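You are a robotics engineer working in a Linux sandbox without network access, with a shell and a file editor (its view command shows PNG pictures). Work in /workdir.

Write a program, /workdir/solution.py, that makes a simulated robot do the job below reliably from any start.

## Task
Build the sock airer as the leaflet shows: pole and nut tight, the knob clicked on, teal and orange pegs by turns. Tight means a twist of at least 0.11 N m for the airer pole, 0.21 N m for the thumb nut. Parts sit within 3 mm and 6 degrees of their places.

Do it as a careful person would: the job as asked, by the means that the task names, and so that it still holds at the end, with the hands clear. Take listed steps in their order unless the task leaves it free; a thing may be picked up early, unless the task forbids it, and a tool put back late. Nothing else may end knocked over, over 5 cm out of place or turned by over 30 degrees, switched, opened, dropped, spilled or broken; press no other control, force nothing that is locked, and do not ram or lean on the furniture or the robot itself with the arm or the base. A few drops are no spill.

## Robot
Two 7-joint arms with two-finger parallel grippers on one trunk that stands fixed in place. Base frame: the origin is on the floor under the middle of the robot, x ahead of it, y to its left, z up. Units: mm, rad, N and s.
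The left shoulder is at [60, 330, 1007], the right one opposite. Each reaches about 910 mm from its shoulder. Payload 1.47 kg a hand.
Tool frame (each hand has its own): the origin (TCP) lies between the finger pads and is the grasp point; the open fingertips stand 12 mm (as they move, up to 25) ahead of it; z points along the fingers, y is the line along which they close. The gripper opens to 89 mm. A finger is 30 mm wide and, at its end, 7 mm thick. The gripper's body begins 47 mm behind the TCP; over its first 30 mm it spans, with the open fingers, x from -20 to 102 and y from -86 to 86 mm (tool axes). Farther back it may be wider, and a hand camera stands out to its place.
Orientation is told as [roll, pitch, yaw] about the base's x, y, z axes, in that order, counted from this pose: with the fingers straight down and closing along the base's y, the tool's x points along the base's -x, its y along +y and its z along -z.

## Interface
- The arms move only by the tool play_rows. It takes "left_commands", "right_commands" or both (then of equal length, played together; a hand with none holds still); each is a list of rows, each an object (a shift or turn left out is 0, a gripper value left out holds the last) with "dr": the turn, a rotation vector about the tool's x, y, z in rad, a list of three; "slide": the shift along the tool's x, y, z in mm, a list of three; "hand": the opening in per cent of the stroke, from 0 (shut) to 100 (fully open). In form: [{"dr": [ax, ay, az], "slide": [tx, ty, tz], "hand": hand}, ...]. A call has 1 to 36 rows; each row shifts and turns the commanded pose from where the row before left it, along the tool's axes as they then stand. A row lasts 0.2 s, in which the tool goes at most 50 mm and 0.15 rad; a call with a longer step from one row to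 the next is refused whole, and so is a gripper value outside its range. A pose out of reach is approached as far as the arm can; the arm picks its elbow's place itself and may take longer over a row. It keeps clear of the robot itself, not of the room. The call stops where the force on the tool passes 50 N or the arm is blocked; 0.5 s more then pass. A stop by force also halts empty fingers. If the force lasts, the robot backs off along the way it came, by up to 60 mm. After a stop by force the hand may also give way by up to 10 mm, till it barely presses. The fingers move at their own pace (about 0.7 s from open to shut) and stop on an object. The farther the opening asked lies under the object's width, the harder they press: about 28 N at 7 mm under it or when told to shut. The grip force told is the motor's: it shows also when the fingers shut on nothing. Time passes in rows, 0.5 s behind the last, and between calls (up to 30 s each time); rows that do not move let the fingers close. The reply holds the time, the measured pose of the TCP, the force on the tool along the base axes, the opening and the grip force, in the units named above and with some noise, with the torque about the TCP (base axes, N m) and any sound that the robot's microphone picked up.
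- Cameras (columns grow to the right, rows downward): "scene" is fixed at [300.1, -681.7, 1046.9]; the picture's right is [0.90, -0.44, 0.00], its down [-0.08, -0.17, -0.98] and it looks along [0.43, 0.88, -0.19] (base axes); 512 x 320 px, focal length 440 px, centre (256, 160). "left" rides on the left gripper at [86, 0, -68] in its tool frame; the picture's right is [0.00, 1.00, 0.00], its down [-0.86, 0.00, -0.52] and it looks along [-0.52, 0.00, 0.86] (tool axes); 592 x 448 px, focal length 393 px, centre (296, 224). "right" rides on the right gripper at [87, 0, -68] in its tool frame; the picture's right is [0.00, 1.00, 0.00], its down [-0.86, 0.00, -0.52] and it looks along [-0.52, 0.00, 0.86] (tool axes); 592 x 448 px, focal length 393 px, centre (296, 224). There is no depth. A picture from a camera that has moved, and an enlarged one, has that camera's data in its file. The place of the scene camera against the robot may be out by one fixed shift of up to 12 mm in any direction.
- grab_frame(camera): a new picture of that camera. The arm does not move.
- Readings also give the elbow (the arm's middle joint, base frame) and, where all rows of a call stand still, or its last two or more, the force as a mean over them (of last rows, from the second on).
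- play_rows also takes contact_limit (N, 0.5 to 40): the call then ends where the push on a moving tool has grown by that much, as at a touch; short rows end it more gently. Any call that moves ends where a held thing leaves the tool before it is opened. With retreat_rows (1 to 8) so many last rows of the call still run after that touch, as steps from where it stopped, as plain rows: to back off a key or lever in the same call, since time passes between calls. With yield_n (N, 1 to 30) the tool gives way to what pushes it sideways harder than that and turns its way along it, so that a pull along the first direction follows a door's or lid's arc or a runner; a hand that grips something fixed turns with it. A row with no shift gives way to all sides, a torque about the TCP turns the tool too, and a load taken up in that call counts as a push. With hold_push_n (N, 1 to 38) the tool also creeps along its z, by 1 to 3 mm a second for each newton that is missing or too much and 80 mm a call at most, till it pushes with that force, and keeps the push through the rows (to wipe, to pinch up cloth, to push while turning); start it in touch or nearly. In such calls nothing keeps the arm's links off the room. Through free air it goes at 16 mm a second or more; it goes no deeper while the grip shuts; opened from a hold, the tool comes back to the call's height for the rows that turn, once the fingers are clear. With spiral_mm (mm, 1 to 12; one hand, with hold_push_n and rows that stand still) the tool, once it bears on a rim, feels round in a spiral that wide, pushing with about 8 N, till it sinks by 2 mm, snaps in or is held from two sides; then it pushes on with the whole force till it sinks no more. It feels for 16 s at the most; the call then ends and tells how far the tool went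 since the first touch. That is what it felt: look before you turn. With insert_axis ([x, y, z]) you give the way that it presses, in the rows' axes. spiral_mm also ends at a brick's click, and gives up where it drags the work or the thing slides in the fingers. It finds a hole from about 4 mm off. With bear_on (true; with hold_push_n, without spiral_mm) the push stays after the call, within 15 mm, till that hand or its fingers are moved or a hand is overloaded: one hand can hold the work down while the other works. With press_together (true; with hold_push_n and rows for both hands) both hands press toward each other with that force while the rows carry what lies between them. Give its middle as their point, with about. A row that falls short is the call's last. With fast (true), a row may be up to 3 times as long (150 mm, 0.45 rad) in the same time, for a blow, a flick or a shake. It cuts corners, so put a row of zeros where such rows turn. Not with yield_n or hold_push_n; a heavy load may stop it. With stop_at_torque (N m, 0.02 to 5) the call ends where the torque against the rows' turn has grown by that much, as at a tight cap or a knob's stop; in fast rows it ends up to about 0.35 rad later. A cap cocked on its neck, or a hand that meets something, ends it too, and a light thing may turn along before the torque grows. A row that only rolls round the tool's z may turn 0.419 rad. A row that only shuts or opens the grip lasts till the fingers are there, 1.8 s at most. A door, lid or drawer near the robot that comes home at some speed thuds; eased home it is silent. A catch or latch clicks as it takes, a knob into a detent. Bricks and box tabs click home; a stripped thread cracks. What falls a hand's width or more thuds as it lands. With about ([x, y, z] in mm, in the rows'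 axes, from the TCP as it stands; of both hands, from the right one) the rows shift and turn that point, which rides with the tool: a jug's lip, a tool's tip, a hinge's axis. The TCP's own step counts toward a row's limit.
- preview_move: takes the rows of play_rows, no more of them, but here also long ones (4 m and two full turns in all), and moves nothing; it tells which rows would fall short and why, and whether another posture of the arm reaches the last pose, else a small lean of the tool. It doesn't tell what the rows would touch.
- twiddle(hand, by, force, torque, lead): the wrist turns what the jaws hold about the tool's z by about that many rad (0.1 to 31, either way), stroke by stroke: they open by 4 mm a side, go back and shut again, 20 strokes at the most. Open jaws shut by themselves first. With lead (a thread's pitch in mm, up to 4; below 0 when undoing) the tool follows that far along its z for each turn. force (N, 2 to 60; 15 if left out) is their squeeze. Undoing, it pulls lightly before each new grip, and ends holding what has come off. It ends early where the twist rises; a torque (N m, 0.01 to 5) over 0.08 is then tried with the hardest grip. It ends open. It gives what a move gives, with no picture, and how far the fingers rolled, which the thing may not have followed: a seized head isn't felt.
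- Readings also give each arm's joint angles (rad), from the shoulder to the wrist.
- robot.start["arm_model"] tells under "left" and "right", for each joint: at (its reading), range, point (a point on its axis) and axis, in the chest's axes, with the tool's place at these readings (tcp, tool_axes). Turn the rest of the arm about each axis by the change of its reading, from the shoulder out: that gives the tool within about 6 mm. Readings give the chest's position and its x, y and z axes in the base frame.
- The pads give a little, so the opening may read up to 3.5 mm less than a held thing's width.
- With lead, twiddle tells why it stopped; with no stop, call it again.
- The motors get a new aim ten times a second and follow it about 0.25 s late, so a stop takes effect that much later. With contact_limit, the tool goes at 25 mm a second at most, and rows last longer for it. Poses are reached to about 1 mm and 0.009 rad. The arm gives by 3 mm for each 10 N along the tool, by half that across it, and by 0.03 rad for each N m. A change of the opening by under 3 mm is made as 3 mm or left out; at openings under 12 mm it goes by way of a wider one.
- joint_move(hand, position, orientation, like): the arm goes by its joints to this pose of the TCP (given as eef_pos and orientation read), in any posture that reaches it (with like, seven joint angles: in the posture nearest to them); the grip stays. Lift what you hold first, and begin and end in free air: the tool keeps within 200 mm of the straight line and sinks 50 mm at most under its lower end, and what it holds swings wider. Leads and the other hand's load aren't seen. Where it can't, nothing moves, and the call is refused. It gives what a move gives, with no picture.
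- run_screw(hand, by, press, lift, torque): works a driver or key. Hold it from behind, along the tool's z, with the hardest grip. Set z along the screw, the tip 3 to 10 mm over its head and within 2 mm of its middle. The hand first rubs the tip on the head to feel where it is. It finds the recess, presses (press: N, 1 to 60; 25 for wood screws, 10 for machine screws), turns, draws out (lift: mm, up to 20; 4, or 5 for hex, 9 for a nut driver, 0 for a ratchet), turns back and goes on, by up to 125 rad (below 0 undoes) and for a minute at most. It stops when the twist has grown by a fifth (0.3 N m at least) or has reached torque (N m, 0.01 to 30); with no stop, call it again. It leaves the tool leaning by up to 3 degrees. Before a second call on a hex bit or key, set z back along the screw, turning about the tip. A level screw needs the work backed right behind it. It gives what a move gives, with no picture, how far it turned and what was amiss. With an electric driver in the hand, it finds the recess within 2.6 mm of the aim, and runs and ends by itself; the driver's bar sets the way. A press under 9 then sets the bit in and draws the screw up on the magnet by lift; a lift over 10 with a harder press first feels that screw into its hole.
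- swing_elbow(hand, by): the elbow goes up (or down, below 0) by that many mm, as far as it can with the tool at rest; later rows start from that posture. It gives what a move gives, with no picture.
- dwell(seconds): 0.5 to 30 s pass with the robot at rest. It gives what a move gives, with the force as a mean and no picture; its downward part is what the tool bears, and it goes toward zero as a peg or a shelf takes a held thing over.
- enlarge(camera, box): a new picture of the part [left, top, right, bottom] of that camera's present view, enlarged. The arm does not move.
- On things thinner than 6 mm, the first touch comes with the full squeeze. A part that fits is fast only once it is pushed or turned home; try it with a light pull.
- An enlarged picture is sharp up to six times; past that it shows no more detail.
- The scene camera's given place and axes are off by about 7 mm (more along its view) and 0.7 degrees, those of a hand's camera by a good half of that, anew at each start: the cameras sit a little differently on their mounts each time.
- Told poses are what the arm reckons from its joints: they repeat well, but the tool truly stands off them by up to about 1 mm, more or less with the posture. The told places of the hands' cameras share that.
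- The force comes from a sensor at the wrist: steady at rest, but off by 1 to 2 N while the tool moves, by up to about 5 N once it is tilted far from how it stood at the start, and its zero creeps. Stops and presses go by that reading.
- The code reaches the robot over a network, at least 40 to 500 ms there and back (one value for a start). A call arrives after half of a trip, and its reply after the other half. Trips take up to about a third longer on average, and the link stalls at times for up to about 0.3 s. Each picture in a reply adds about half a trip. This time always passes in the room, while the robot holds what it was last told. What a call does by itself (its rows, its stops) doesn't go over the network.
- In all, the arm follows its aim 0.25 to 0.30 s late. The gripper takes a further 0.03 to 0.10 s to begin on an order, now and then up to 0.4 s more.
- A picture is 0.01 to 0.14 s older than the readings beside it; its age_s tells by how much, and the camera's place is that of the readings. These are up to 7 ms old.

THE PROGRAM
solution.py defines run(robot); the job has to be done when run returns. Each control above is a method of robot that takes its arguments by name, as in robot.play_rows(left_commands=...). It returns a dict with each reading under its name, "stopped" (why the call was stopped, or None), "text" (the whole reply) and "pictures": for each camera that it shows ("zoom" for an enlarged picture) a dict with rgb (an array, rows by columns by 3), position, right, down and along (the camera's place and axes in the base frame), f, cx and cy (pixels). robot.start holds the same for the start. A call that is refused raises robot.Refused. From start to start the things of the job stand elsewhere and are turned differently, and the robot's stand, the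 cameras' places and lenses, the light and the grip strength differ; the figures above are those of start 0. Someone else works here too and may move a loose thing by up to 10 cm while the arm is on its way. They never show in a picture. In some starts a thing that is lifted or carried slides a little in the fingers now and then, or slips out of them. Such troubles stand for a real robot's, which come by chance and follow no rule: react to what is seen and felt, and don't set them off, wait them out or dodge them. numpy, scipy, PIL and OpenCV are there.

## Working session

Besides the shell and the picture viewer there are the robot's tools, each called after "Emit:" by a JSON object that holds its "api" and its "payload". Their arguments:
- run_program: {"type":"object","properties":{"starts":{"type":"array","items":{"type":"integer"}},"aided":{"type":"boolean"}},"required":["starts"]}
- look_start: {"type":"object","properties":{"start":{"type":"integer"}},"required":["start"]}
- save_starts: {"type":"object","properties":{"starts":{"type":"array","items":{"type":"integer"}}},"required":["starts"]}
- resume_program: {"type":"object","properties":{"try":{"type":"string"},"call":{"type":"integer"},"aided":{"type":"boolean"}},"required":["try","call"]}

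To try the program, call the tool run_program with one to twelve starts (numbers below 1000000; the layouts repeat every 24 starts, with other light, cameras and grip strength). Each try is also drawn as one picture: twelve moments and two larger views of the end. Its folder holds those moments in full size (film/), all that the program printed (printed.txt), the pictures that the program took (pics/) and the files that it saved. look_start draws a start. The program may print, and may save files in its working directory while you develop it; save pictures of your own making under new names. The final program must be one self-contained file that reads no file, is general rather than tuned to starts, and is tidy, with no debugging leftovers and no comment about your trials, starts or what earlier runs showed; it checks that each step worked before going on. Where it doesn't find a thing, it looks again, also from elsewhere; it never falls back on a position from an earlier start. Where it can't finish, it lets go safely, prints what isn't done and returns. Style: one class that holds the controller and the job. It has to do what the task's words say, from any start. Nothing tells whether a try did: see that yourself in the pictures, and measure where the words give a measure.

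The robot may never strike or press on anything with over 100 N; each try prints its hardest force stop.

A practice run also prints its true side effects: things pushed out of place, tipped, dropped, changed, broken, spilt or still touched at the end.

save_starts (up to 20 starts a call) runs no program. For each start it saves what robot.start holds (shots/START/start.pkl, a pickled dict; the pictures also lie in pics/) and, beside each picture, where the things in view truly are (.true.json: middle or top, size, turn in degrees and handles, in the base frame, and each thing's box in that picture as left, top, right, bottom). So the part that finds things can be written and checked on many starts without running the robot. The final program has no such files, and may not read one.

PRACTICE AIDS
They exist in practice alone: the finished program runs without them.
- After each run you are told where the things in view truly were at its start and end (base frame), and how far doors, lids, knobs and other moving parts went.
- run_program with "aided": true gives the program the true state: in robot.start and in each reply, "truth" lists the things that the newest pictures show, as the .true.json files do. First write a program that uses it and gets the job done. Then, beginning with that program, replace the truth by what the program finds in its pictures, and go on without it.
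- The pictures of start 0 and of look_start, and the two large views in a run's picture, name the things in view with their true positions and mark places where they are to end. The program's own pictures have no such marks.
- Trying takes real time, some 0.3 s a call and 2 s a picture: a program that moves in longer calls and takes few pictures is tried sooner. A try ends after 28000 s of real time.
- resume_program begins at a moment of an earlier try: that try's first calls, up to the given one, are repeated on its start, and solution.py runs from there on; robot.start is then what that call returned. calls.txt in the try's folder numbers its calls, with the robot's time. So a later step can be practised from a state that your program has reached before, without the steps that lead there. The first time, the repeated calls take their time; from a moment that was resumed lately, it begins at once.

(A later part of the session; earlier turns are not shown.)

```bash
cd /workdir; cat dev/p2_vision.py
```

```text
# ---------------------------------------------------------------- the parts
# A part's origin is the middle of its lowest face (an arm's: the tip of its tenon), z points up.
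# An outline is a table of edge samples: point, tangent, outward normal, and the sign of the
# brightness step along the normal (0 where either may occur).

SOCKET, SOCKET_RADIUS, HUB_HEIGHT = 10.5, 20.0, 24.0
ARM_LENGTH, ARM_HEIGHT, TENON = 95.0, 30.0, 18.0
POLE_LENGTH, PEG_SHANK = 186.0, 57.0
PITCH = 1.25
THREAD = {"pole": 3.5, "nut": 7.5}  # how far above its seat a threaded part rests before it is turned
PEGS = ("orange peg", "teal peg")


def circle(radius, z, count, sign=0, x=0.0):
    a = (np.arange(count) + 0.5) * 2 * np.pi / count
    c, s, o = np.cos(a), np.sin(a), np.zeros(count)
    return np.c_[x + radius * c, radius * s, o + z, -s, c, o, c, s, o, o + sign]


def segment(a, b, normal, count, sign=0):
    a, b = np.array(a, float), np.array(b, float)
    along = np.linspace(0, 1, count)[:, None]
    return np.c_[a + along * (b - a), np.tile(np.r_[unit(b - a), normal, sign], (count, 1))]


def placed(outline, axes, origin=0.0):
    return np.c_[outline[:, :3] @ axes.T + origin, outline[:, 3:6] @ axes.T, outline[:, 6:9] @ axes.T, outline[:, 9]]


def turned_outline(part, eye):
    """The silhouette of a turned part, and its marked creases, as seen from the point eye."""
    radii, heights = np.array(part.profile, float).T
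    rims = [circle(r, z, int(np.clip(5 * r, 32, 90))) for r, z in part.profile + part.bore]
    distance = np.hypot(eye[0], eye[1])
    for (r0, z0), (r1, z1) in zip(part.profile, part.profile[1:]):
        if z1 - z0 > 4 and r0 == r1 and distance > r0:
            count = int((z1 - z0) * distance / np.linalg.norm(eye - z1 * UP) / 1.5) + 2
            for side in (-1, 1):
                out = toward(bearing(eye) + side * np.arccos(r0 / distance))
                rims.append(segment(r0 * out + (z0 + 1) * UP, r0 * out + (z1 - 1) * UP, out, min(count, 30)))
    creases = [circle(r, z, int(np.clip(5 * r, 32, 90)), sign) for r, z, sign in part.creases]
    is_rim = np.arange(sum(map(len, rims + creases))) < sum(map(len, rims))
    outline = np.vstack(rims + creases)
    points = outline[:, :3]
    hole = max([r for r, _ in part.bore], default=-1.0)

    def pierces(steps):
        probe = points[:, None] + unit(eye - points)[:, None] * steps[:, None]
        r, z = np.hypot(probe[..., 0], probe[..., 1]), probe[..., 2]
        body = (r < np.interp(z, heights, radii) - 0.02) & (z > 0.02) & (z < heights[-1] - 0.02)
        if part.bore:
            body &= (r > hole + 0.02) & ((r > hole + 1) | ((z > part.bore[0][1]) & (z < part.bore[-1][1])))
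        return body.any(axis=1)

    in_front = pierces(np.geomspace(0.3, 1.2 * max(heights[-1], 2 * radii.max()), 40))
    return outline[~in_front & ~(is_rim & pierces(-np.geomspace(0.3, 2.0, 4)))]


def hub_outline():
    half, inset = SOCKET / 2, SOCKET / 2 - 1.2
    sides = [segment((s * half, -inset, 0), (s * half, inset, 0), (s, 0, 0), 4, 1) for s in (-1, 1)]
    sides += [segment((-inset, s * half, 0), (inset, s * half, 0), (0, s, 0), 4, 1) for s in (-1, 1)]
    socket = placed(np.vstack(sides), UPRIGHT, np.array([SOCKET_RADIUS, 0, HUB_HEIGHT]))
    rims = [circle(29.5, HUB_HEIGHT, 60), circle(5.5, HUB_HEIGHT, 16, 1)]
    return np.vstack(rims + [placed(socket, yawed(k * np.pi / 3)) for k in range(6)])


def arm_outline(eye=None):
    """The top of an arm, and its tenon where the eye looks at that end."""
    ring = circle(10.95, ARM_HEIGHT - 0.3, 48, x=ARM_LENGTH)
    edges = [ring[ring[:, 0] > ARM_LENGTH - 8], circle(7.2, ARM_HEIGHT, 32, 1, ARM_LENGTH)]
    edges += [segment((-3, 4.8 * s, ARM_HEIGHT - 0.3), (82, 4.8 * s, ARM_HEIGHT - 0.3), (0, s, 0), 24) for s in (-1, 1)]
    edges.append(segment((-4.7, -3.5, ARM_HEIGHT - 0.3), (-4.7, 3.5, ARM_HEIGHT - 0.3), (-1, 0, 0), 10))
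    if eye is not None and eye[0] < -20:
        edges += [segment((-4.8, 4.9 * s, 4), (-4.8, 4.9 * s, ARM_HEIGHT - 2), (0, s, 0), 12) for s in (-1, 1)]
        edges.append(segment((-5, -3.5, 2), (-5, 3.5, 2), (-1, 0, 0), 10))
    return np.vstack(edges)


def outline_of(kind, eye):
    """The edges of a part as seen from the point eye, in the part's axes."""
    if kind == "hub":
        return hub_outline()
    return arm_outline(eye) if kind == "arm" else turned_outline(PARTS[kind], eye)


def spots(radius, z, count=8, x=0.0):
    return circle(radius, z, count, x=x)[:, :3]


def turned_part(profile, bore=(), creases=(), **facts):
    """A part of revolution. shell: points all over it; boxes: boxes that hold it."""
    steps = list(zip(profile, profile[1:] + [(0.0, profile[-1][1])]))
    shell = [spots(r, z, int(r) + 4) for a, b in steps
             for r, z in np.linspace(a, b, int(np.hypot(a[0] - b[0], a[1] - b[1]) / 7) + 1, endpoint=False)]
    boxes = [[(-r * c, r * c), (-r * s, r * s), (a[1], b[1])] for a, b in steps if b[1] - a[1] > 0.3
             for r in [max(a[0], b[0])] for c, s in ((1, 0.42), (0.8, 0.8), (0.42, 1))]
    return SimpleNamespace(profile=list(profile), bore=list(bore), creases=list(creases), height=profile[-1][1],
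                           radius=max(r for r, _ in profile), shell=np.vstack(shell), boxes=np.array(boxes), **facts)


def peg_part(colour):
    return turned_part([(4.5, 0), (5.6, 2), (5.6, 56.9), (7.2, 57), (9, 58.6), (9, 69.6), (7.4, 73.6)],
                       creases=[(7.4, 73.6, 0)], count=3, rest=744.0, colour=colour, paint=spots(4, 73.6),
                       template=circle(9, 66, 24), width=18.0, play=10.0, bite=60.0, leans=(0.55, 0.7, 0.4, 0.85))


# count, rest: how many there are, and the height of their origin as they are laid out.
# colour, paint, template: the colour seen at the paint points, and the edges to search for.
# width, play, bite, leans: the width in the jaws, how much wider they open, the height at which
# the fingers end, and the leans of the tool that suit, best first.
PARTS = {
    "foot": turned_part(
        [(68, 0), (70, 2), (70, 9), (9, 17.9), (4, 18), (4, 30.5), (3, 32)], creases=[(3, 32, 0)],
        count=1, rest=TABLE, colour="white", paint=spots(59, 11, 13), template=circle(70, 8, 60),
        width=8.0, play=28.0, bite=20.5, leans=(0.0, 0.2, 0.4, 0.6)),
    "pole": turned_part(
        [(9, 0), (9, 104), (5, 104.01), (5, 159.3), (4, 160), (4, 184.5), (3, POLE_LENGTH)],
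        creases=[(3, POLE_LENGTH, 0)], count=1, rest=748.0, colour="white",
        paint=np.outer(np.arange(15, 100, 12), UP),
        template=np.vstack([segment((0, r * s, a), (0, r * s, b), (0, s, 0), n) for s in (-1, 1)
                            for r, a, b, n in ((9, 4, 100, 16), (5, 125, 158, 4))]
                           + [np.roll(circle(9, 0, 24), 5, axis=0)[:10]]),
        width=10.0, play=26.0, bite=120.0, leans=(0.65, 0.8, 0.9, 1.0)),
    "bush": turned_part(
        [(15.5, 0), (16, 0.5), (16, 9.5), (15.5, 10)], bore=[(5.5, 1), (5.5, 9)],
        count=1, rest=748.0, colour="dark", paint=spots(11, 10),
        template=np.vstack([circle(16, 9.5, 36), circle(6, 10, 8)]),
        width=32.0, play=14.0, bite=2.2, leans=(0.75, 0.6, 0.9, 1.0)),
    "hub": turned_part(
        [(29.5, 0), (29.5, HUB_HEIGHT)], count=1, rest=TABLE, colour="wood", paint=spots(11, HUB_HEIGHT),
        template=hub_outline()[::2], width=59.0, play=14.0, bite=4.0, leans=(0.6, 0.75, 0.45, 0.9)),
    "arm": SimpleNamespace(
        count=6, rest=747.0, colour="wood", paint=np.array([[x, 0, ARM_HEIGHT] for x in range(0, 85, 12)], float),
        template=arm_outline()[::2], width=10.0, play=14.0, bite=20.0, leans=(0.0,), height=ARM_HEIGHT, radius=11.0,
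        shell=np.vstack([[(x, y, z) for x in np.arange(-5, 86, 6) for y in (-5, 5) for z in (TENON, ARM_HEIGHT)],
                         spots(11, ARM_HEIGHT, 12, ARM_LENGTH), spots(11, TENON, 12, ARM_LENGTH), spots(7, 0, 4)]),
        boxes=np.array([[(-5, 85), (-5, 5), (TENON, ARM_HEIGHT)], [(-5, 5), (-5, 5), (0, TENON)],
                        [(84, 106), (-11, 11), (TENON, ARM_HEIGHT)]])),
    "disc": turned_part(
        [(25.2, 0), (26, 0.8), (26, 9.2), (25.2, 10)], bore=[(5.5, 1), (5.5, 9)], creases=[(6.5, 10, 0)],
        count=1, rest=748.0, colour="white", paint=spots(16, 10),
        template=np.vstack([circle(26, 9.5, 36), circle(5.7, 9, 12)]),
        width=52.0, play=14.0, bite=2.2, leans=(0.75, 0.6, 0.9, 1.0)),
    "nut": turned_part(
        [(8, 0), (8, 4.59), (14.9, 4.6), (14.9, 13.4), (14.3, 14)], bore=[(4.3, 0), (4.3, 14)],
        count=1, rest=TABLE, colour="brass", paint=spots(9, 14),
        template=np.vstack([circle(14.8, 14, 28), circle(4.3, 14, 12)]),
        width=30.5, play=14.0, bite=3.0, leans=(0.6, 0.75, 0.45, 0.9)),
    "knob": turned_part(
        [(8.6, 0), (8.6, 8.5), (11.2, 12), (12.2, 18), (12, 23.3), (8.4, 28), (3, 30.3)],
        count=1, rest=TABLE, colour="red", paint=spots(7, 20), template=circle(12.3, 20, 28),
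        width=24.4, play=14.0, bite=7.0, leans=(0.3, 0.45, 0.15, 0.6, 0.75)),
    "teal peg": peg_part("teal"),
    "orange peg": peg_part("orange"),
}

# The height of each part's origin in the finished airer.
SEAT = {"foot": TABLE, "pole": 758.0, "bush": 863.0, "hub": 873.0, "arm": 879.0, "disc": 909.0, "nut": 919.0,
        "knob": 935.0, "teal peg": 909.0 - PEG_SHANK, "orange peg": 909.0 - PEG_SHANK}
POLE_TIP = SEAT["pole"] + POLE_LENGTH


def grasp(kind, lean):
    """The tool's position and axes, in the part's axes, as it holds the part."""
    part = PARTS[kind]
    tip = tip_ahead(part.width)
    if kind == "arm":
        return np.array([26.0, 0.0, part.bite + tip]), attitude(np.pi)
    axes = attitude(0.0, lean)
    on_axis, corner = axes @ [-15.5 * min(1.0, lean / 0.75), 0, tip], axes @ [-15.5, 0, tip]
    return np.array([-on_axis[0], 0.0, part.bite - corner[2]]), axes


# ---------------------------------------------------------------- pictures

def make_view(picture, mount):
    """A picture with its camera; mount is the camera's true shift and turn from the told place."""
    u, _, vt = np.linalg.svd(np.array([picture["right"], picture["down"], picture["along"]], float).T)
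    axes = u @ vt
    return SimpleNamespace(image=cv2.GaussianBlur(np.asarray(picture["rgb"], np.float32), (0, 0), 0.8),
                           position=np.asarray(picture["position"], float) + axes @ mount[:3],
                           axes=axes @ rot(mount[3:]), focal=float(picture["f"]),
                           centre=np.array([picture["cx"], picture["cy"]], float), maps={})


def project(view, points):
    local = (np.asarray(points, float) - view.position) @ view.axes
    return view.centre + view.focal * local[..., :2] / np.maximum(local[..., 2:], 1e-3)


def on_level(view, pixels, z):
    flat = (np.asarray(pixels, float) - view.centre) / view.focal
    sight = np.concatenate([flat, np.ones_like(flat[..., :1])], axis=-1) @ view.axes.T
    return view.position + sight * (z - view.position[2]) / sight[..., 2:]


def in_picture(view, pixels, margin=3.0):
    height, width = view.image.shape[:2]
    return np.all((pixels > margin) & (pixels < [width - margin, height - margin]), axis=-1)


def pixel_size(view, point):
    """Millimetres a pixel at that point."""
    return float((np.asarray(point) - view.position) @ view.axes[:, 2]) / view.focal


def sample(image, pixels):
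    shape, count = pixels.shape[:-1], pixels.size // 2
    grid = np.zeros((count // 1000 + 1, 1000, 2), np.float32)
    grid.reshape(-1, 2)[:count] = np.clip(pixels.reshape(-1, 2) - 0.5, -9, 9999)
    values = cv2.remap(image, grid, None, cv2.INTER_LINEAR, borderMode=cv2.BORDER_CONSTANT)
    return values.reshape((-1,) + image.shape[2:])[:count].reshape(shape + image.shape[2:])


def colour_map(view, colour):
    """How well each pixel fits a named colour, from 0 to 1."""
    if colour not in view.maps:
        def over(values, low, high):
            return np.clip((values - low) / (high - low), 0, 1)

        logs = np.log(view.image + 6)
        red, blue, green = logs[..., 0] - logs[..., 1], logs[..., 2] - logs[..., 1], view.image[..., 1]
        neutral = over(np.abs(red), 0.24, 0.15) * over(blue, 0.17, 0.09) * over(blue, -0.3, -0.2)
        view.maps[colour] = np.asarray({
            "white": lambda: neutral * over(green, 55, 80),
            "dark": lambda: over(np.abs(red), 0.3, 0.18) * over(np.abs(blue), 0.3, 0.18) * over(green, 150, 110),
            "wood": lambda: over(red - blue, 0.1, 0.22) * over(red, 0.48, 0.38) * over(green, 45, 70),
            "brass": lambda: np.maximum(over(blue, -0.2, -0.4) * over(red, 0.48, 0.36),
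                                        over(green, 170, 210) * over(blue, 0.08, 0.02) * over(red, 0.3, 0.2)),
            "red": lambda: over(red, 0.35, 0.6) * over(blue, -0.3, -0.15),
            "orange": lambda: over(red + over(green, 150, 230) * 0.3, 0.3, 0.45) * over(blue, -0.3, -0.5),
            "teal": lambda: over(red, -0.3, -0.5) * over(blue, 0.24, 0.14),
        }[colour](), np.float32)
    return view.maps[colour]


def direction_map(view, blur):
    """Edge directions as doubled angles, of length near 1 on clear edges and near 0 elsewhere."""
    key = round(blur, 1)
    if key not in view.maps:
        logs = cv2.GaussianBlur(np.log(view.image + 10), (0, 0), blur)
        gx, gy = (cv2.Sobel(logs, cv2.CV_32F, *order, scale=(blur + 0.8) / 8) for order in ((1, 0), (0, 1)))
        xx, yy, xy = (gx * gx).sum(2), (gy * gy).sum(2), (gx * gy).sum(2)
        view.maps[key] = np.dstack([xx - yy, 2 * xy]) / (xx + yy + 0.07 ** 2)[..., None]
    return view.maps[key]


def match(view, template, places, axes, step):
    """How well the template's edges are seen at each of the poses."""
    size = pixel_size(view, places.mean(0) + axes[0] @ template[:, :3].mean(0))
    field = direction_map(view, max(0.6, 0.55 * step / size))
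    scores = []
    for start in range(0, len(places), 2000):
        turn, shift = axes[start:start + 2000].transpose(0, 2, 1), places[start:start + 2000, None]
        at = project(view, template[:, :3] @ turn + shift)
        t = unit(project(view, (template[:, :3] + 0.1 * template[:, 3:6]) @ turn + shift) - at)
        seen = sample(field, at)
        scores.append(np.mean(seen[..., 0] * (t[..., 1] ** 2 - t[..., 0] ** 2) - seen[..., 1] * 2 * t[..., 0] * t[..., 1], 1))
    return np.concatenate(scores)


def grid_around(centre, half, step):
    half = np.broadcast_to(half, 2)
    x, y = np.meshgrid(*(np.arange(-np.floor(h / step), np.floor(h / step) + 0.5) * step for h in half))
    return np.asarray(centre, float) + np.c_[x.ravel(), y.ravel(), np.zeros(x.size)]


def spot(view, kind, centre, half, step=2.0, least=0.45):
    """Upright parts of that kind around centre and at its height, best first, as (score, place, yaw)."""
    part = PARTS[kind]
    places = grid_around(centre, half, step)
    colour = colour_map(view, part.colour)
    places = places[sample(colour, project(view, places[:, None] + part.paint[:2])).max(1) > 0.3]
    if kind in ("arm", "hub"):
        yaws = np.arange(0, 2 * np.pi, 0.04) if kind == "arm" else np.arange(0, np.pi / 3, 0.07)
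        paint = part.paint @ yawed(yaws).transpose(0, 2, 1)
        painted = np.array([sample(colour, project(view, places[:, None] + points)).mean(1) for points in paint])
        turn, index = np.nonzero(painted > (0.85 if kind == "arm" else 0.55))
        places, angles, painted = places[index], yaws[turn], painted[turn, index]
    else:
        painted = sample(colour, project(view, places[:, None] + part.paint)).mean(1)
        places, painted = places[painted > 0.55], painted[painted > 0.55]
        angles = np.arctan2(*(view.position - places).T[1::-1])
    if not len(places):
        return []
    scores = match(view, part.template, places, yawed(angles), step) * np.minimum(painted + 0.2, 1)
    found = []
    while scores.max() >= least and len(found) < part.count + 4:
        best = int(scores.argmax())
        found.append((float(scores[best]), places[best], float(angles[best])))
        scores = np.where(np.linalg.norm(places - places[best], axis=1) < 17, -1, scores)
    return found


def arm_yaws(view, centre, least):
    """The directions in which fitted arms are seen round centre, with at least that score."""
    yaws = np.linspace(0, 2 * np.pi, 720, endpoint=False)
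    template = arm_outline()[arm_outline()[:, 0] > 12]
    scores = match(view, template, centre + SOCKET_RADIUS * yawed(yaws)[:, :, 0], yawed(yaws), 2.5).reshape(6, -1)
    best = np.square(np.maximum(scores, 0)).sum(0).argmax()
    return yaws.reshape(6, -1)[scores[:, best] > least, best]


def find_edges(view, outline, reach):
    """For each sample of an outline, the picture's edge within reach (mm) of it."""
    points = outline[:, :3]
    at = project(view, points)
    along = unit(project(view, points + 0.05 * outline[:, 3:6]) - at)
    across = np.c_[along[:, 1], -along[:, 0]]
    across *= np.where(np.sum(across * (project(view, points + 0.05 * outline[:, 6:9]) - at), 1) < 0, -1, 1)[:, None]
    size = ((points - view.position) @ view.axes[:, 2]) / view.focal
    span = max(2.5, reach / np.median(size))
    offsets = np.arange(-np.ceil(span) - 4, np.ceil(span) + 4.1, 0.5)
    lines = at[:, None] + across[:, None] * offsets[:, None]
    profile = np.mean([sample(view.image, lines + k * along[:, None]) for k in (-1.5, 0, 1.5)], axis=0)
    slope = 2 * gaussian_filter1d(profile, 1.6, axis=1, order=1)
    strength = np.linalg.norm(slope, axis=2) / np.sqrt(3) * (outline[:, 9:] * slope.sum(2) >= 0)
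    peak = (strength >= np.roll(strength, 1, 1)) & (strength >= np.roll(strength, -1, 1)) & (np.abs(offsets) <= span)
    best = np.clip((strength * peak * (1 - 0.6 * (offsets / span) ** 2)).argmax(1), 1, len(offsets) - 2)
    rows = np.arange(len(best))
    a, b, c = (strength[rows, best + k] for k in (-1, 0, 1))
    offset = offsets[best] + 0.5 * np.clip(0.5 * (a - c) / np.minimum(a - 2 * b + c, -1e-6), -1, 1)
    pixels = at + across * offset[:, None]
    inside = in_picture(view, at) & in_picture(view, pixels, 5)
    clear = inside & peak[rows, best] & (b > 1.0 + 0.012 * profile[rows, best].mean(1))
    return SimpleNamespace(pixels=pixels, across=across, size=size, inside=inside, clear=clear)


def edge_errors(view, points, edges):
    return (np.sum((project(view, points) - edges.pixels) * edges.across, 1) * edges.size)[edges.clear]


def solve(errors, spread, tolerance, start=None, rounds=4):
    """Robust least squares for unknowns that are expected within spread of zero (0: fixed)."""
    spread = np.asarray(spread, float)
    free = np.flatnonzero(spread)
    x = np.zeros(len(spread)) if start is None else start.copy()
    for _ in range(rounds):
        r = errors(x)
        if not len(r):
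            break
        jacobian = np.stack([(errors(x + 1e-4 * spread * (np.arange(len(x)) == i)) - r) / 1e-4 for i in free], 1)
        weight = 1 / (1 + (r / tolerance) ** 2) ** 2 / 0.2 ** 2
        normal = jacobian.T @ (jacobian * weight[:, None]) + np.eye(len(free))
        x[free] -= spread[free] * np.linalg.solve(normal, jacobian.T @ (weight * r) + x[free] / spread[free])
    return x


def fit(view, kind, place, axes, search, spread, frame=UPRIGHT, pivot=None, hidden=None):
    """Finds a part near a pose and moves its outline onto the picture's edges.

    search and spread are shifts along and turns about the axes of frame: how far to search,
    and how far the pose may then still change. hidden tells which points can't be seen.
    """
    pivot = place if pivot is None else pivot

    def pose(x):
        turn = rot(x[..., 3:] @ frame.T)
        return pivot + turn @ (place - pivot) + x[..., :3] @ frame.T, turn @ axes

    def visible(x):
        p, r = pose(x)
        outline = outline_of(kind, r.T @ (view.position - p))
        points = outline[:, :3] @ r.T + p
        keep = in_picture(view, project(view, points))
        return outline[keep if hidden is None else keep & ~hidden(points)]

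    x = np.zeros(6)
    outline = visible(x)
    nothing = SimpleNamespace(place=place, axes=axes, support=0.0)
    if len(outline) < 12:
        return nothing
    lever = np.percentile(np.linalg.norm(outline[:, :3] @ axes.T + place - pivot, axis=1), 90)
    step = max(0.8, 0.12 * max(search[:3]), 2 * pixel_size(view, pivot))
    steps = np.repeat([step, 1.3 * step / lever], 3)
    ranges = [np.arange(-np.floor(half / s), np.floor(half / s) + 0.5) * s for half, s in zip(search, steps)]
    trials = np.stack(np.meshgrid(*ranges), axis=-1).reshape(-1, 6)
    scores = match(view, outline[::len(outline) // 90 + 1], *pose(trials), step)
    x = trials[np.argmax(scores - 0.03 * np.linalg.norm(trials / (np.asarray(search) + 1e-9), axis=1))]
    for reach in (1.3 * step, 0.8 * step, 0.5, 0.35):
        outline = visible(x)
        if len(outline) < 12:
            return nothing
        edges = find_edges(view, placed(outline, *pose(x)[::-1]), reach)

        def errors(y):
            p, r = pose(y)
            return edge_errors(view, outline[:, :3] @ r.T + p, edges)

        x = solve(errors, spread, max(0.6 * reach, 0.8 * np.median(edges.size)), x)
    close = np.abs(errors(x)) < max(0.25, 0.7 * np.median(edges.size))
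    place, axes = pose(x)
    return SimpleNamespace(place=place, axes=axes, support=close.sum() / len(outline), outline=outline, edges=edges)


def fit_mount(sightings, top):
    """A camera's true shift and turn, from fits of the hub in pictures that were taken as told."""
    first = sightings[0][1]
    yaws = [bearing(found.axes[:, 0]) for _, found in sightings]
    yaws = [yaw - wrap(yaw - yaws[0], np.pi / 3) for yaw in yaws]

    def errors(x):
        return np.concatenate([
            edge_errors(SimpleNamespace(position=view.position + view.axes @ x[:3], axes=view.axes @ rot(x[3:6]),
                                        focal=view.focal, centre=view.centre),
                        found.outline[:, :3] @ yawed(yaw + x[9]).T + level(first.place, top) + x[6:9], found.edges)
            for (view, found), yaw in zip(sightings, yaws)])

    spread = [8, 8, 15, 0.02, 0.02, 0.02, 20, 20, 0.1, 0.1]
    x = None
    for tolerance in (30, 3, 0.5):
        x = solve(errors, spread, tolerance, x)
    return x[:6], float(np.percentile(np.abs(errors(x)), 85))
```

```bash
cd /workdir; cat dev/p3_control.py
```

```text
# ---------------------------------------------------------------- the controller and the job

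def new_thing(kind, place, axes, state="loose"):
    """state: loose, held or fitted. A held thing also has its hand, and its offset and turn in the tool's axes."""
    return SimpleNamespace(kind=kind, place=np.array(place, float), axes=axes, state=state)


def cloud_of(thing):
    return PARTS[thing.kind].shell @ thing.axes.T + thing.place


def eye_of(arm):
    return arm.place + ARM_LENGTH * arm.axes[:, 0]


def support_of(thing):
    """Points on the block, rack or tray that a part is laid out on."""
    if thing.kind == "arm":
        return grid_around((45, 0, TENON - 1), (32, 24), 8) @ thing.axes.T + thing.place
    if thing.kind in PEGS:
        return grid_around(level(thing.place, 776), 21, 7)
    return grid_around(thing.place - UP, 32, 8) if PARTS[thing.kind].rest > TABLE else np.zeros((0, 3))


class AirerBuilder:
    """Drives both arms through the leaflet's steps. A step that goes wrong raises RuntimeError and is tried anew."""

    def __init__(self, robot):
        self.robot = robot
        self.readings = dict(robot.start)
        chest = np.array(self.readings["chest position"], float)
        self.shoulder = {hand: chest + robot.start["arm_model"][hand]["point"][1] for hand in HANDS}
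        self.aim = {hand: self.pose(hand)[1] for hand in HANDS}
        self.camera = {hand: self.camera_on_tool(hand) for hand in HANDS}
        self.mount = {hand: np.zeros(6) for hand in HANDS}
        self.things, self.supports = [], []
        self.held = None
        self.clicked = False

    # ------------------------------------------------------------ readings

    def call(self, control, **arguments):
        reply = getattr(self.robot, control)(**arguments)
        self.readings.update(reply)
        self.clicked |= "snap" in reply["text"] or "click" in reply["text"]
        if self.held is not None:
            position, axes = self.pose(self.held.hand)
            self.held.place, self.held.axes = position + axes @ self.held.offset, axes @ self.held.turn
            if self.width(self.held.hand) < self.held.width - 3.0:
                lost, self.held = self.held, None
                lost.state = "lost"
                raise RuntimeError(f"the {lost.kind} slipped out of the fingers")
        if "leant on" in reply["text"]:
            raise RuntimeError("an arm brushed against something")
        return reply

    def pose(self, hand):
        angles = self.readings[f"{hand}_orientation"]
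        return np.array(self.readings[f"{hand}_eef_pos"], float), Rotation.from_euler("xyz", angles).as_matrix() @ TOLD_ZERO

    def width(self, hand):
        return float(self.readings[f"{hand}_grip_width"])

    def radial(self, hand, point):
        return bearing(point - self.shoulder[hand])

    def spare(self, hand, position, axes):
        return spare_reach(self.shoulder[hand], position, axes)

    def find(self, kind, state):
        return [thing for thing in self.things if thing.kind == kind and thing.state == state]

    # ------------------------------------------------------------ moving

    def follow(self, hand, poses, still=0, opening=None, **options):
        """Plays rows through the poses, counted from the measured position. Tells whether it got through."""
        position = self.pose(hand)[0]
        for start in range(0, len(poses), 32):
            rows, aim = [], self.aim[hand]
            for next_position, next_axes in poses[start:start + 32]:
                slide, turn = np.round(aim.T @ (next_position - position), 1), np.round(rotvec(aim.T @ next_axes), 3)
                rows.append({"slide": slide.tolist(), "dr": turn.tolist()})
                position, aim = position + aim @ slide, aim @ rot(turn)
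            if opening is not None:
                rows[0]["hand"] = min(100.0, 100 * opening / STROKE)
            self.aim[hand] = aim
            reply = self.call("play_rows", **{f"{hand}_commands": rows + [{"slide": [0, 0, 0]}] * still}, **options)
            if np.linalg.norm(rotvec(aim.T @ self.pose(hand)[1])) > 0.016:
                self.aim[hand] = self.pose(hand)[1]
            if reply["stopped"]:
                return False
        return True

    def glide(self, hand, position, axes=None, pace=20.0, **options):
        """A straight move of pace mm a row."""
        start, aim = self.pose(hand)[0], self.aim[hand]
        turn = np.zeros(3) if axes is None else rotvec(axes @ aim.T)
        count = int(max(np.linalg.norm(position - start) / pace, np.linalg.norm(turn) / 0.08)) + 1
        shares = np.arange(1, count + 1) / count
        return self.follow(hand, [(start + s * (position - start), rot(s * turn) @ aim) for s in shares], **options)

    def shift(self, hand, step, pace=15.0, **options):
        position, axes = self.pose(hand)
        return self.glide(hand, within_reach(self.shoulder[hand], position + step, axes, 2.0), pace=pace, **options)

    def settle(self, hand, position, axes, point=np.zeros(3), tolerance=0.6):
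        """Goes to a pose in free air, and corrects until a point given in the tool's axes is over its place."""
        self.glide(hand, position, axes, still=2)
        for _ in range(3):
            reached, reached_axes = self.pose(hand)
            error = position + axes @ point - reached - reached_axes @ point
            if np.hypot(*error[:2]) < tolerance and abs(error[2]) < 0.9:
                return
            self.shift(hand, error, still=2)
        if np.linalg.norm(error) > 2.5:
            raise RuntimeError(f"the {hand} hand doesn't reach its place")

    def grip(self, hand, opening):
        self.call("play_rows", **{f"{hand}_commands": [{"hand": min(100.0, 100 * opening / STROKE)}]})

    def clouds(self, without=None):
        return [cloud_of(t) for t in self.things if t.state in ("loose", "fitted") and t is not without] + self.supports

    def gaps(self, hand, poses, width, clouds, load=None):
        """How near the hand (with its load) comes to each cloud of points in any of the poses."""
        gaps = np.full(len(clouds), 99.0)
        if not clouds:
            return gaps
        points, firsts = np.vstack(clouds), np.cumsum([0] + [len(cloud) for cloud in clouds[:-1]])
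        boxes = gripper_boxes(width)
        for position, axes in poses:
            bodies = [(position, axes, boxes)]
            if load is not None:
                bodies.append((position + axes @ load.offset, axes @ load.turn, PARTS[load.kind].boxes))
            near = (points[:, 2] > min(lowest(*body) for body in bodies) - 30) & (
                np.linalg.norm(points - position + 100 * axes[:, 2], axis=1) < 300)
            distances = forearm_gaps(points, self.shoulder[hand], position, axes)
            distances[near] = np.min([distances[near]] + [box_gaps(points[near], *body) for body in bodies], 0)
            gaps = np.minimum(gaps, np.minimum.reduceat(distances, firsts))
        return gaps

    def route(self, hand, position, axes, height):
        """Poses that lead up to the height, across and down, with the wrist's roll kept inside its range."""
        start = self.pose(hand)[0]
        (heading, lean), (last_heading, last_lean) = heading_and_lean(self.aim[hand]), heading_and_lean(axes)
        veer = wrap(self.radial(hand, position) - self.radial(hand, start))
        turn = veer + wrap(last_heading - self.radial(hand, position)) - wrap(heading - self.radial(hand, start))
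        corners = [np.r_[start, heading, lean], np.r_[level(start, height), heading, lean],
                   np.r_[level(position, height), heading + turn, last_lean], np.r_[position, heading + turn, last_lean]]
        pace = 35.0 if self.held is None else 25.0
        poses = []
        for a, b in zip(corners, corners[1:]):
            count = max(np.linalg.norm((b - a)[:3]) / pace, (abs(b[3] - a[3]) + np.linalg.norm((b - a)[4:])) / 0.11)
            if count > 0.02:
                for share in np.interp(np.arange(1, int(count) + 3), [0, 1, int(count) + 1, int(count) + 2],
                                       np.array([0, 0.5, int(count) + 0.5, int(count) + 1]) / (int(count) + 1)):
                    x = a + share * (b - a)
                    tool = yawed(x[3]) @ rot(x[4:]) @ FINGERS_DOWN
                    poses.append((within_reach(self.shoulder[hand], x[:3], tool, 2.0), tool))
        return poses

    def travel(self, hand, position, axes, opening=None):
        """Takes the hand to a pose over the lowest route that clears everything; the other hand makes room first."""
        other = HANDS[1 - HANDS.index(hand)]
        if self.held is None or self.held.hand != other:
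            self.park(other)
        self.cross(hand, position, axes, opening)
        if self.wound(hand) > (1.3 if self.held is None else 2.4):
            self.park(hand)
            self.cross(hand, position, axes, opening)

    def cross(self, hand, position, axes, opening=None):
        position = within_reach(self.shoulder[hand], position, axes, 2.0)
        load = self.held if self.held is not None and self.held.hand == hand else None
        width, clouds = max(self.width(hand), opening or 0.0), self.clouds()
        ends = self.gaps(hand, [self.pose(hand), (position, axes)], width, clouds, load)
        best = None
        for height in max(self.pose(hand)[0][2], position[2]) + np.arange(0, 330, 30):
            poses = self.route(hand, position, axes, height)
            lack = np.max(np.minimum(ends - 3, 25) - self.gaps(hand, poses, width, clouds, load), initial=0.0)
            if best is None or lack < best[0] - 1:
                best = lack, poses
            if lack <= 0:
                break
        if not self.follow(hand, best[1], still=2, opening=opening):
            raise RuntimeError(f"the {hand} hand was stopped on its way")

    def parking(self, hand):
        side = np.sign(self.shoulder[hand][1])
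        return np.array([540.0, 30 + 530 * side, 1080.0]), attitude(0.4 * side, 0.1)

    def wound(self, hand):
        """How far the upper arm or the forearm has rolled out of the plain posture."""
        angles = self.readings[f"{hand}_joint angles"]
        return max(abs(angles[2]), abs(angles[4]) / 1.5)

    def park(self, hand):
        if np.linalg.norm(self.pose(hand)[0] - self.parking(hand)[0]) > 40:
            self.cross(hand, *self.parking(hand))
            if self.wound(hand) > 0.6:
                self.unwind(hand)

    def unwind(self, hand):
        """Parks the arm in its plain posture, with the camera on the far side of the hand."""
        position, axes = self.parking(hand)
        for lift in (0, 15, 30):
            with suppress(self.robot.Refused):
                self.call("joint_move", hand=hand, position=(position + lift * UP).tolist(), like=PLAIN_POSTURE,
                          orientation=Rotation.from_matrix(axes @ TOLD_ZERO).as_euler("xyz").tolist())
                self.aim[hand] = axes
                return

    # ------------------------------------------------------------ looking

    def camera_on_tool(self, hand):
        view, (position, axes) = make_view(self.robot.start["pictures"][hand], np.zeros(6)), self.pose(hand)
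        return SimpleNamespace(position=axes.T @ (view.position - position), axes=axes.T @ view.axes, focal=view.focal,
                               centre=view.centre, size=np.array(view.image.shape[1::-1], float))

    def look(self, hand, centre=None, radius=None):
        """A picture from the hand's camera, enlarged to what lies within radius of centre where these are given."""
        if centre is None:
            return make_view(self.call("grab_frame", camera=hand)["pictures"][hand], self.mount[hand])
        told, mount, (position, axes) = self.camera[hand], self.mount[hand], self.pose(hand)
        camera = SimpleNamespace(position=position + axes @ (told.position + told.axes @ mount[:3]),
                                 axes=axes @ told.axes @ rot(mount[3:]), focal=told.focal, centre=told.centre)
        half = told.size / 2 * np.clip(2 * radius / abs(pixel_size(camera, centre)) / told.size[1], 1 / 6, 1)
        middle = np.clip(project(camera, centre), half, told.size - half)
        box = [int(round(value)) for value in np.r_[middle - half, middle + half]]
        return make_view(self.call("enlarge", camera=hand, box=box)["pictures"]["zoom"], mount)

    def measure(self, hand, thing, focus, radius, search, spread, frame=UPRIGHT, pivot=None):
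        """Looks closely at a thing's point focus, and fits the thing's pose to that picture."""
        view = self.look(hand, thing.place + thing.axes @ focus, radius)
        bodies = [(*self.pose(hand), gripper_boxes(self.width(hand))[:9])]
        bodies += [(t.place, t.axes, PARTS[t.kind].boxes) for t in self.things
                   if t is not thing and t.state != "lost" and apart(t.place, thing.place) < 200]

        def hidden(points):
            mask = np.any([screened(view.position, points + 0.3 * UP, *body) for body in bodies], axis=0)
            return mask | (points[:, 2] < 777) if thing.kind in PEGS and thing.state == "loose" else mask

        found = fit(view, thing.kind, thing.place, thing.axes, search, spread, frame, pivot, hidden)
        found.view = view
        return found

    def sight(self, hand, thing, search=8.0, focus=None, radius=None):
        """Corrects the place of a thing that stands upright. Tells whether it was seen."""
        part = PARTS[thing.kind]
        if focus is None:
            focus = np.array([48.0, 0, ARM_HEIGHT]) if thing.kind == "arm" else 0.7 * part.height * UP
            radius = search + (62.0 if thing.kind == "arm" else part.radius + 0.15 * part.height + 3)
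        turn = {"arm": 0.08, "hub": 0.5}.get(thing.kind, 0.0)
        give = 2.0 if (thing.kind, thing.state) == ("arm", "fitted") else 0.0
        found = self.measure(hand, thing, focus, radius, [search, search, 0, 0, 0, turn], [20, 20, give, 0, 0, 2 * turn],
                             pivot=thing.place + thing.axes @ focus)
        if found.support >= 0.5:
            thing.place, thing.axes = level(found.place, thing.place[2]), found.axes
        return found.support >= 0.5

    def sight_held(self):
        """Measures how the held thing lies in the fingers; it may have slid or swung between the pads."""
        thing, part = self.held, PARTS[self.held.kind]
        position, axes = self.pose(thing.hand)
        focus, radius = {"arm": ([12.0, 0, 20], 32.0), "pole": (160.0 * UP, 24.0)}.get(
            thing.kind, (0.7 * part.height * UP, part.radius + 0.15 * part.height + 3))
        for slack in (1.0, 3.0):
            found = self.measure(thing.hand, thing, np.array(focus), radius + 5 * (slack - 1),
                                 slack * np.array([4, 1 / slack, 4, 0, 0.1, 0]), slack * np.array([3, 1, 3, 0.01, 0.05, 0]),
                                 axes, position + (tip_ahead(part.width) - 6) * axes[:, 2])
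            if found.support >= (0.72 if thing.kind == "pole" else 0.5):
                thing.place, thing.axes = found.place, found.axes
                thing.offset, thing.turn = axes.T @ (found.place - position), axes.T @ found.axes
                return True
        return False

    def survey(self):
        """Finds all loose parts, from further viewpoints too while any is missing."""
        viewpoints = [("left", (620, 130, 1150), -0.3, LOOK_DOWN), ("left", (640, 380, 1160), 0.0, LOOK_DOWN),
                      ("right", (650, -50, 1160), 0.2, 0.6), ("right", (690, -170, 1090), 0.3, 0.9)]
        further = [("right", (660, -200, 1120), 0.0, LOOK_DOWN), ("right", (560, -40, 1100), 0.5, 0.8),
                   ("left", (700, 480, 1090), 0.1, LOOK_DOWN), ("left", (700, 220, 1140), -0.2, 0.8)]
        hits = []
        for count, (hand, eye, heading, lean) in enumerate(viewpoints + further, 1):
            axes = attitude(heading, lean)
            self.travel(hand, eye - axes @ self.camera[hand].position, axes, STROKE)
            view = self.look(hand)
            hits += [(kind, *hit) for kind, part in PARTS.items() if self.wanted(kind)
                     for hit in spot(view, kind, level((690, 130), part.rest), (260, 540))]
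            if count >= len(viewpoints) and self.take_stock(hits):
                return

    def wanted(self, kind):
        return PARTS[kind].count - len(self.find(kind, "fitted")) - len(self.find(kind, "held"))

    def take_stock(self, hits):
        """Replaces the loose things by the best supported hits that don't overlap. Tells whether all are there."""
        self.things = [thing for thing in self.things if thing.state != "loose"]
        weighed = []
        for kind, score, place, yaw in hits:
            agreeing = sum(hit[1] for hit in hits if hit[0] == kind and apart(hit[2], place) < 12) - score
            weighed.append((score + 0.15 * agreeing, new_thing(kind, place, yawed(yaw))))
        for weight, thing in sorted(weighed, key=lambda pair: -pair[0]):
            middle = thing.place + thing.axes @ PARTS[thing.kind].paint.mean(0)
            taken = any(np.min(np.linalg.norm(cloud_of(other) - middle, axis=1)) < 16 for other in self.things)
            if weight > 0.62 and not taken and len(self.find(thing.kind, "loose")) < self.wanted(thing.kind):
                self.things.append(thing)
                support = support_of(thing)
                if len(support) and all(np.linalg.norm(old.mean(0) - support.mean(0)) > 10 for old in self.supports):
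                    self.supports.append(support)
        return all(len(self.find(kind, "loose")) == self.wanted(kind) for kind in PARTS)

    def loose(self, kind):
        if not self.find(kind, "loose"):
            self.survey()
        if not self.find(kind, "loose"):
            raise RuntimeError(f"no loose {kind} is to be seen")
        return self.find(kind, "loose")

    def calibrate(self, hand):
        """Finds how the hand's camera truly sits, from views of the hub from several sides."""
        hub = self.loose("hub")[0]
        top, radial = hub.place + HUB_HEIGHT * UP, self.radial(hand, hub.place)
        self.mount[hand] = np.zeros(6)
        sightings = []
        for distance, roll, lean, aside in ((190, 0, 0.7, 0), (110, 0, 0.5, 0), (110, 1.5, 0.5, 0), (110, -1.5, 0.5, 0),
                                            (85, -0.3, 0.35, 0.4)):
            axes = attitude(radial + roll, lean, radial + aside)
            position = top - distance * axes[:, 2]
            while self.gaps(hand, [(position, axes)], STROKE, self.clouds()).min() < 25:
                position = position - 10 * axes[:, 2]
            self.travel(hand, position, axes, STROKE)
            self.call("dwell", seconds=0.6)
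            view = self.look(hand, top, 52.0)
            hits = spot(view, "hub", hub.place, 30, 1.5, 0.3)
            if hits:
                found = fit(view, "hub", hits[0][1], yawed(hits[0][2]), [2, 2, 16, 0, 0, 0], [9, 9, 30, 0.02, 0.02, 0.2],
                            np.c_[view.axes[:, 0], np.cross(unit(view.position - top), view.axes[:, 0]),
                                  unit(view.position - top)], hits[0][1] + HUB_HEIGHT * UP)
                sightings += [(view, found)] if found.support > 0.7 else []
        mount, misfit = fit_mount(sightings, TABLE) if len(sightings) >= 4 else (None, np.inf)
        if misfit > 0.5:
            raise RuntimeError(f"the {hand} camera's views of the hub don't agree")
        self.mount[hand] = mount
```

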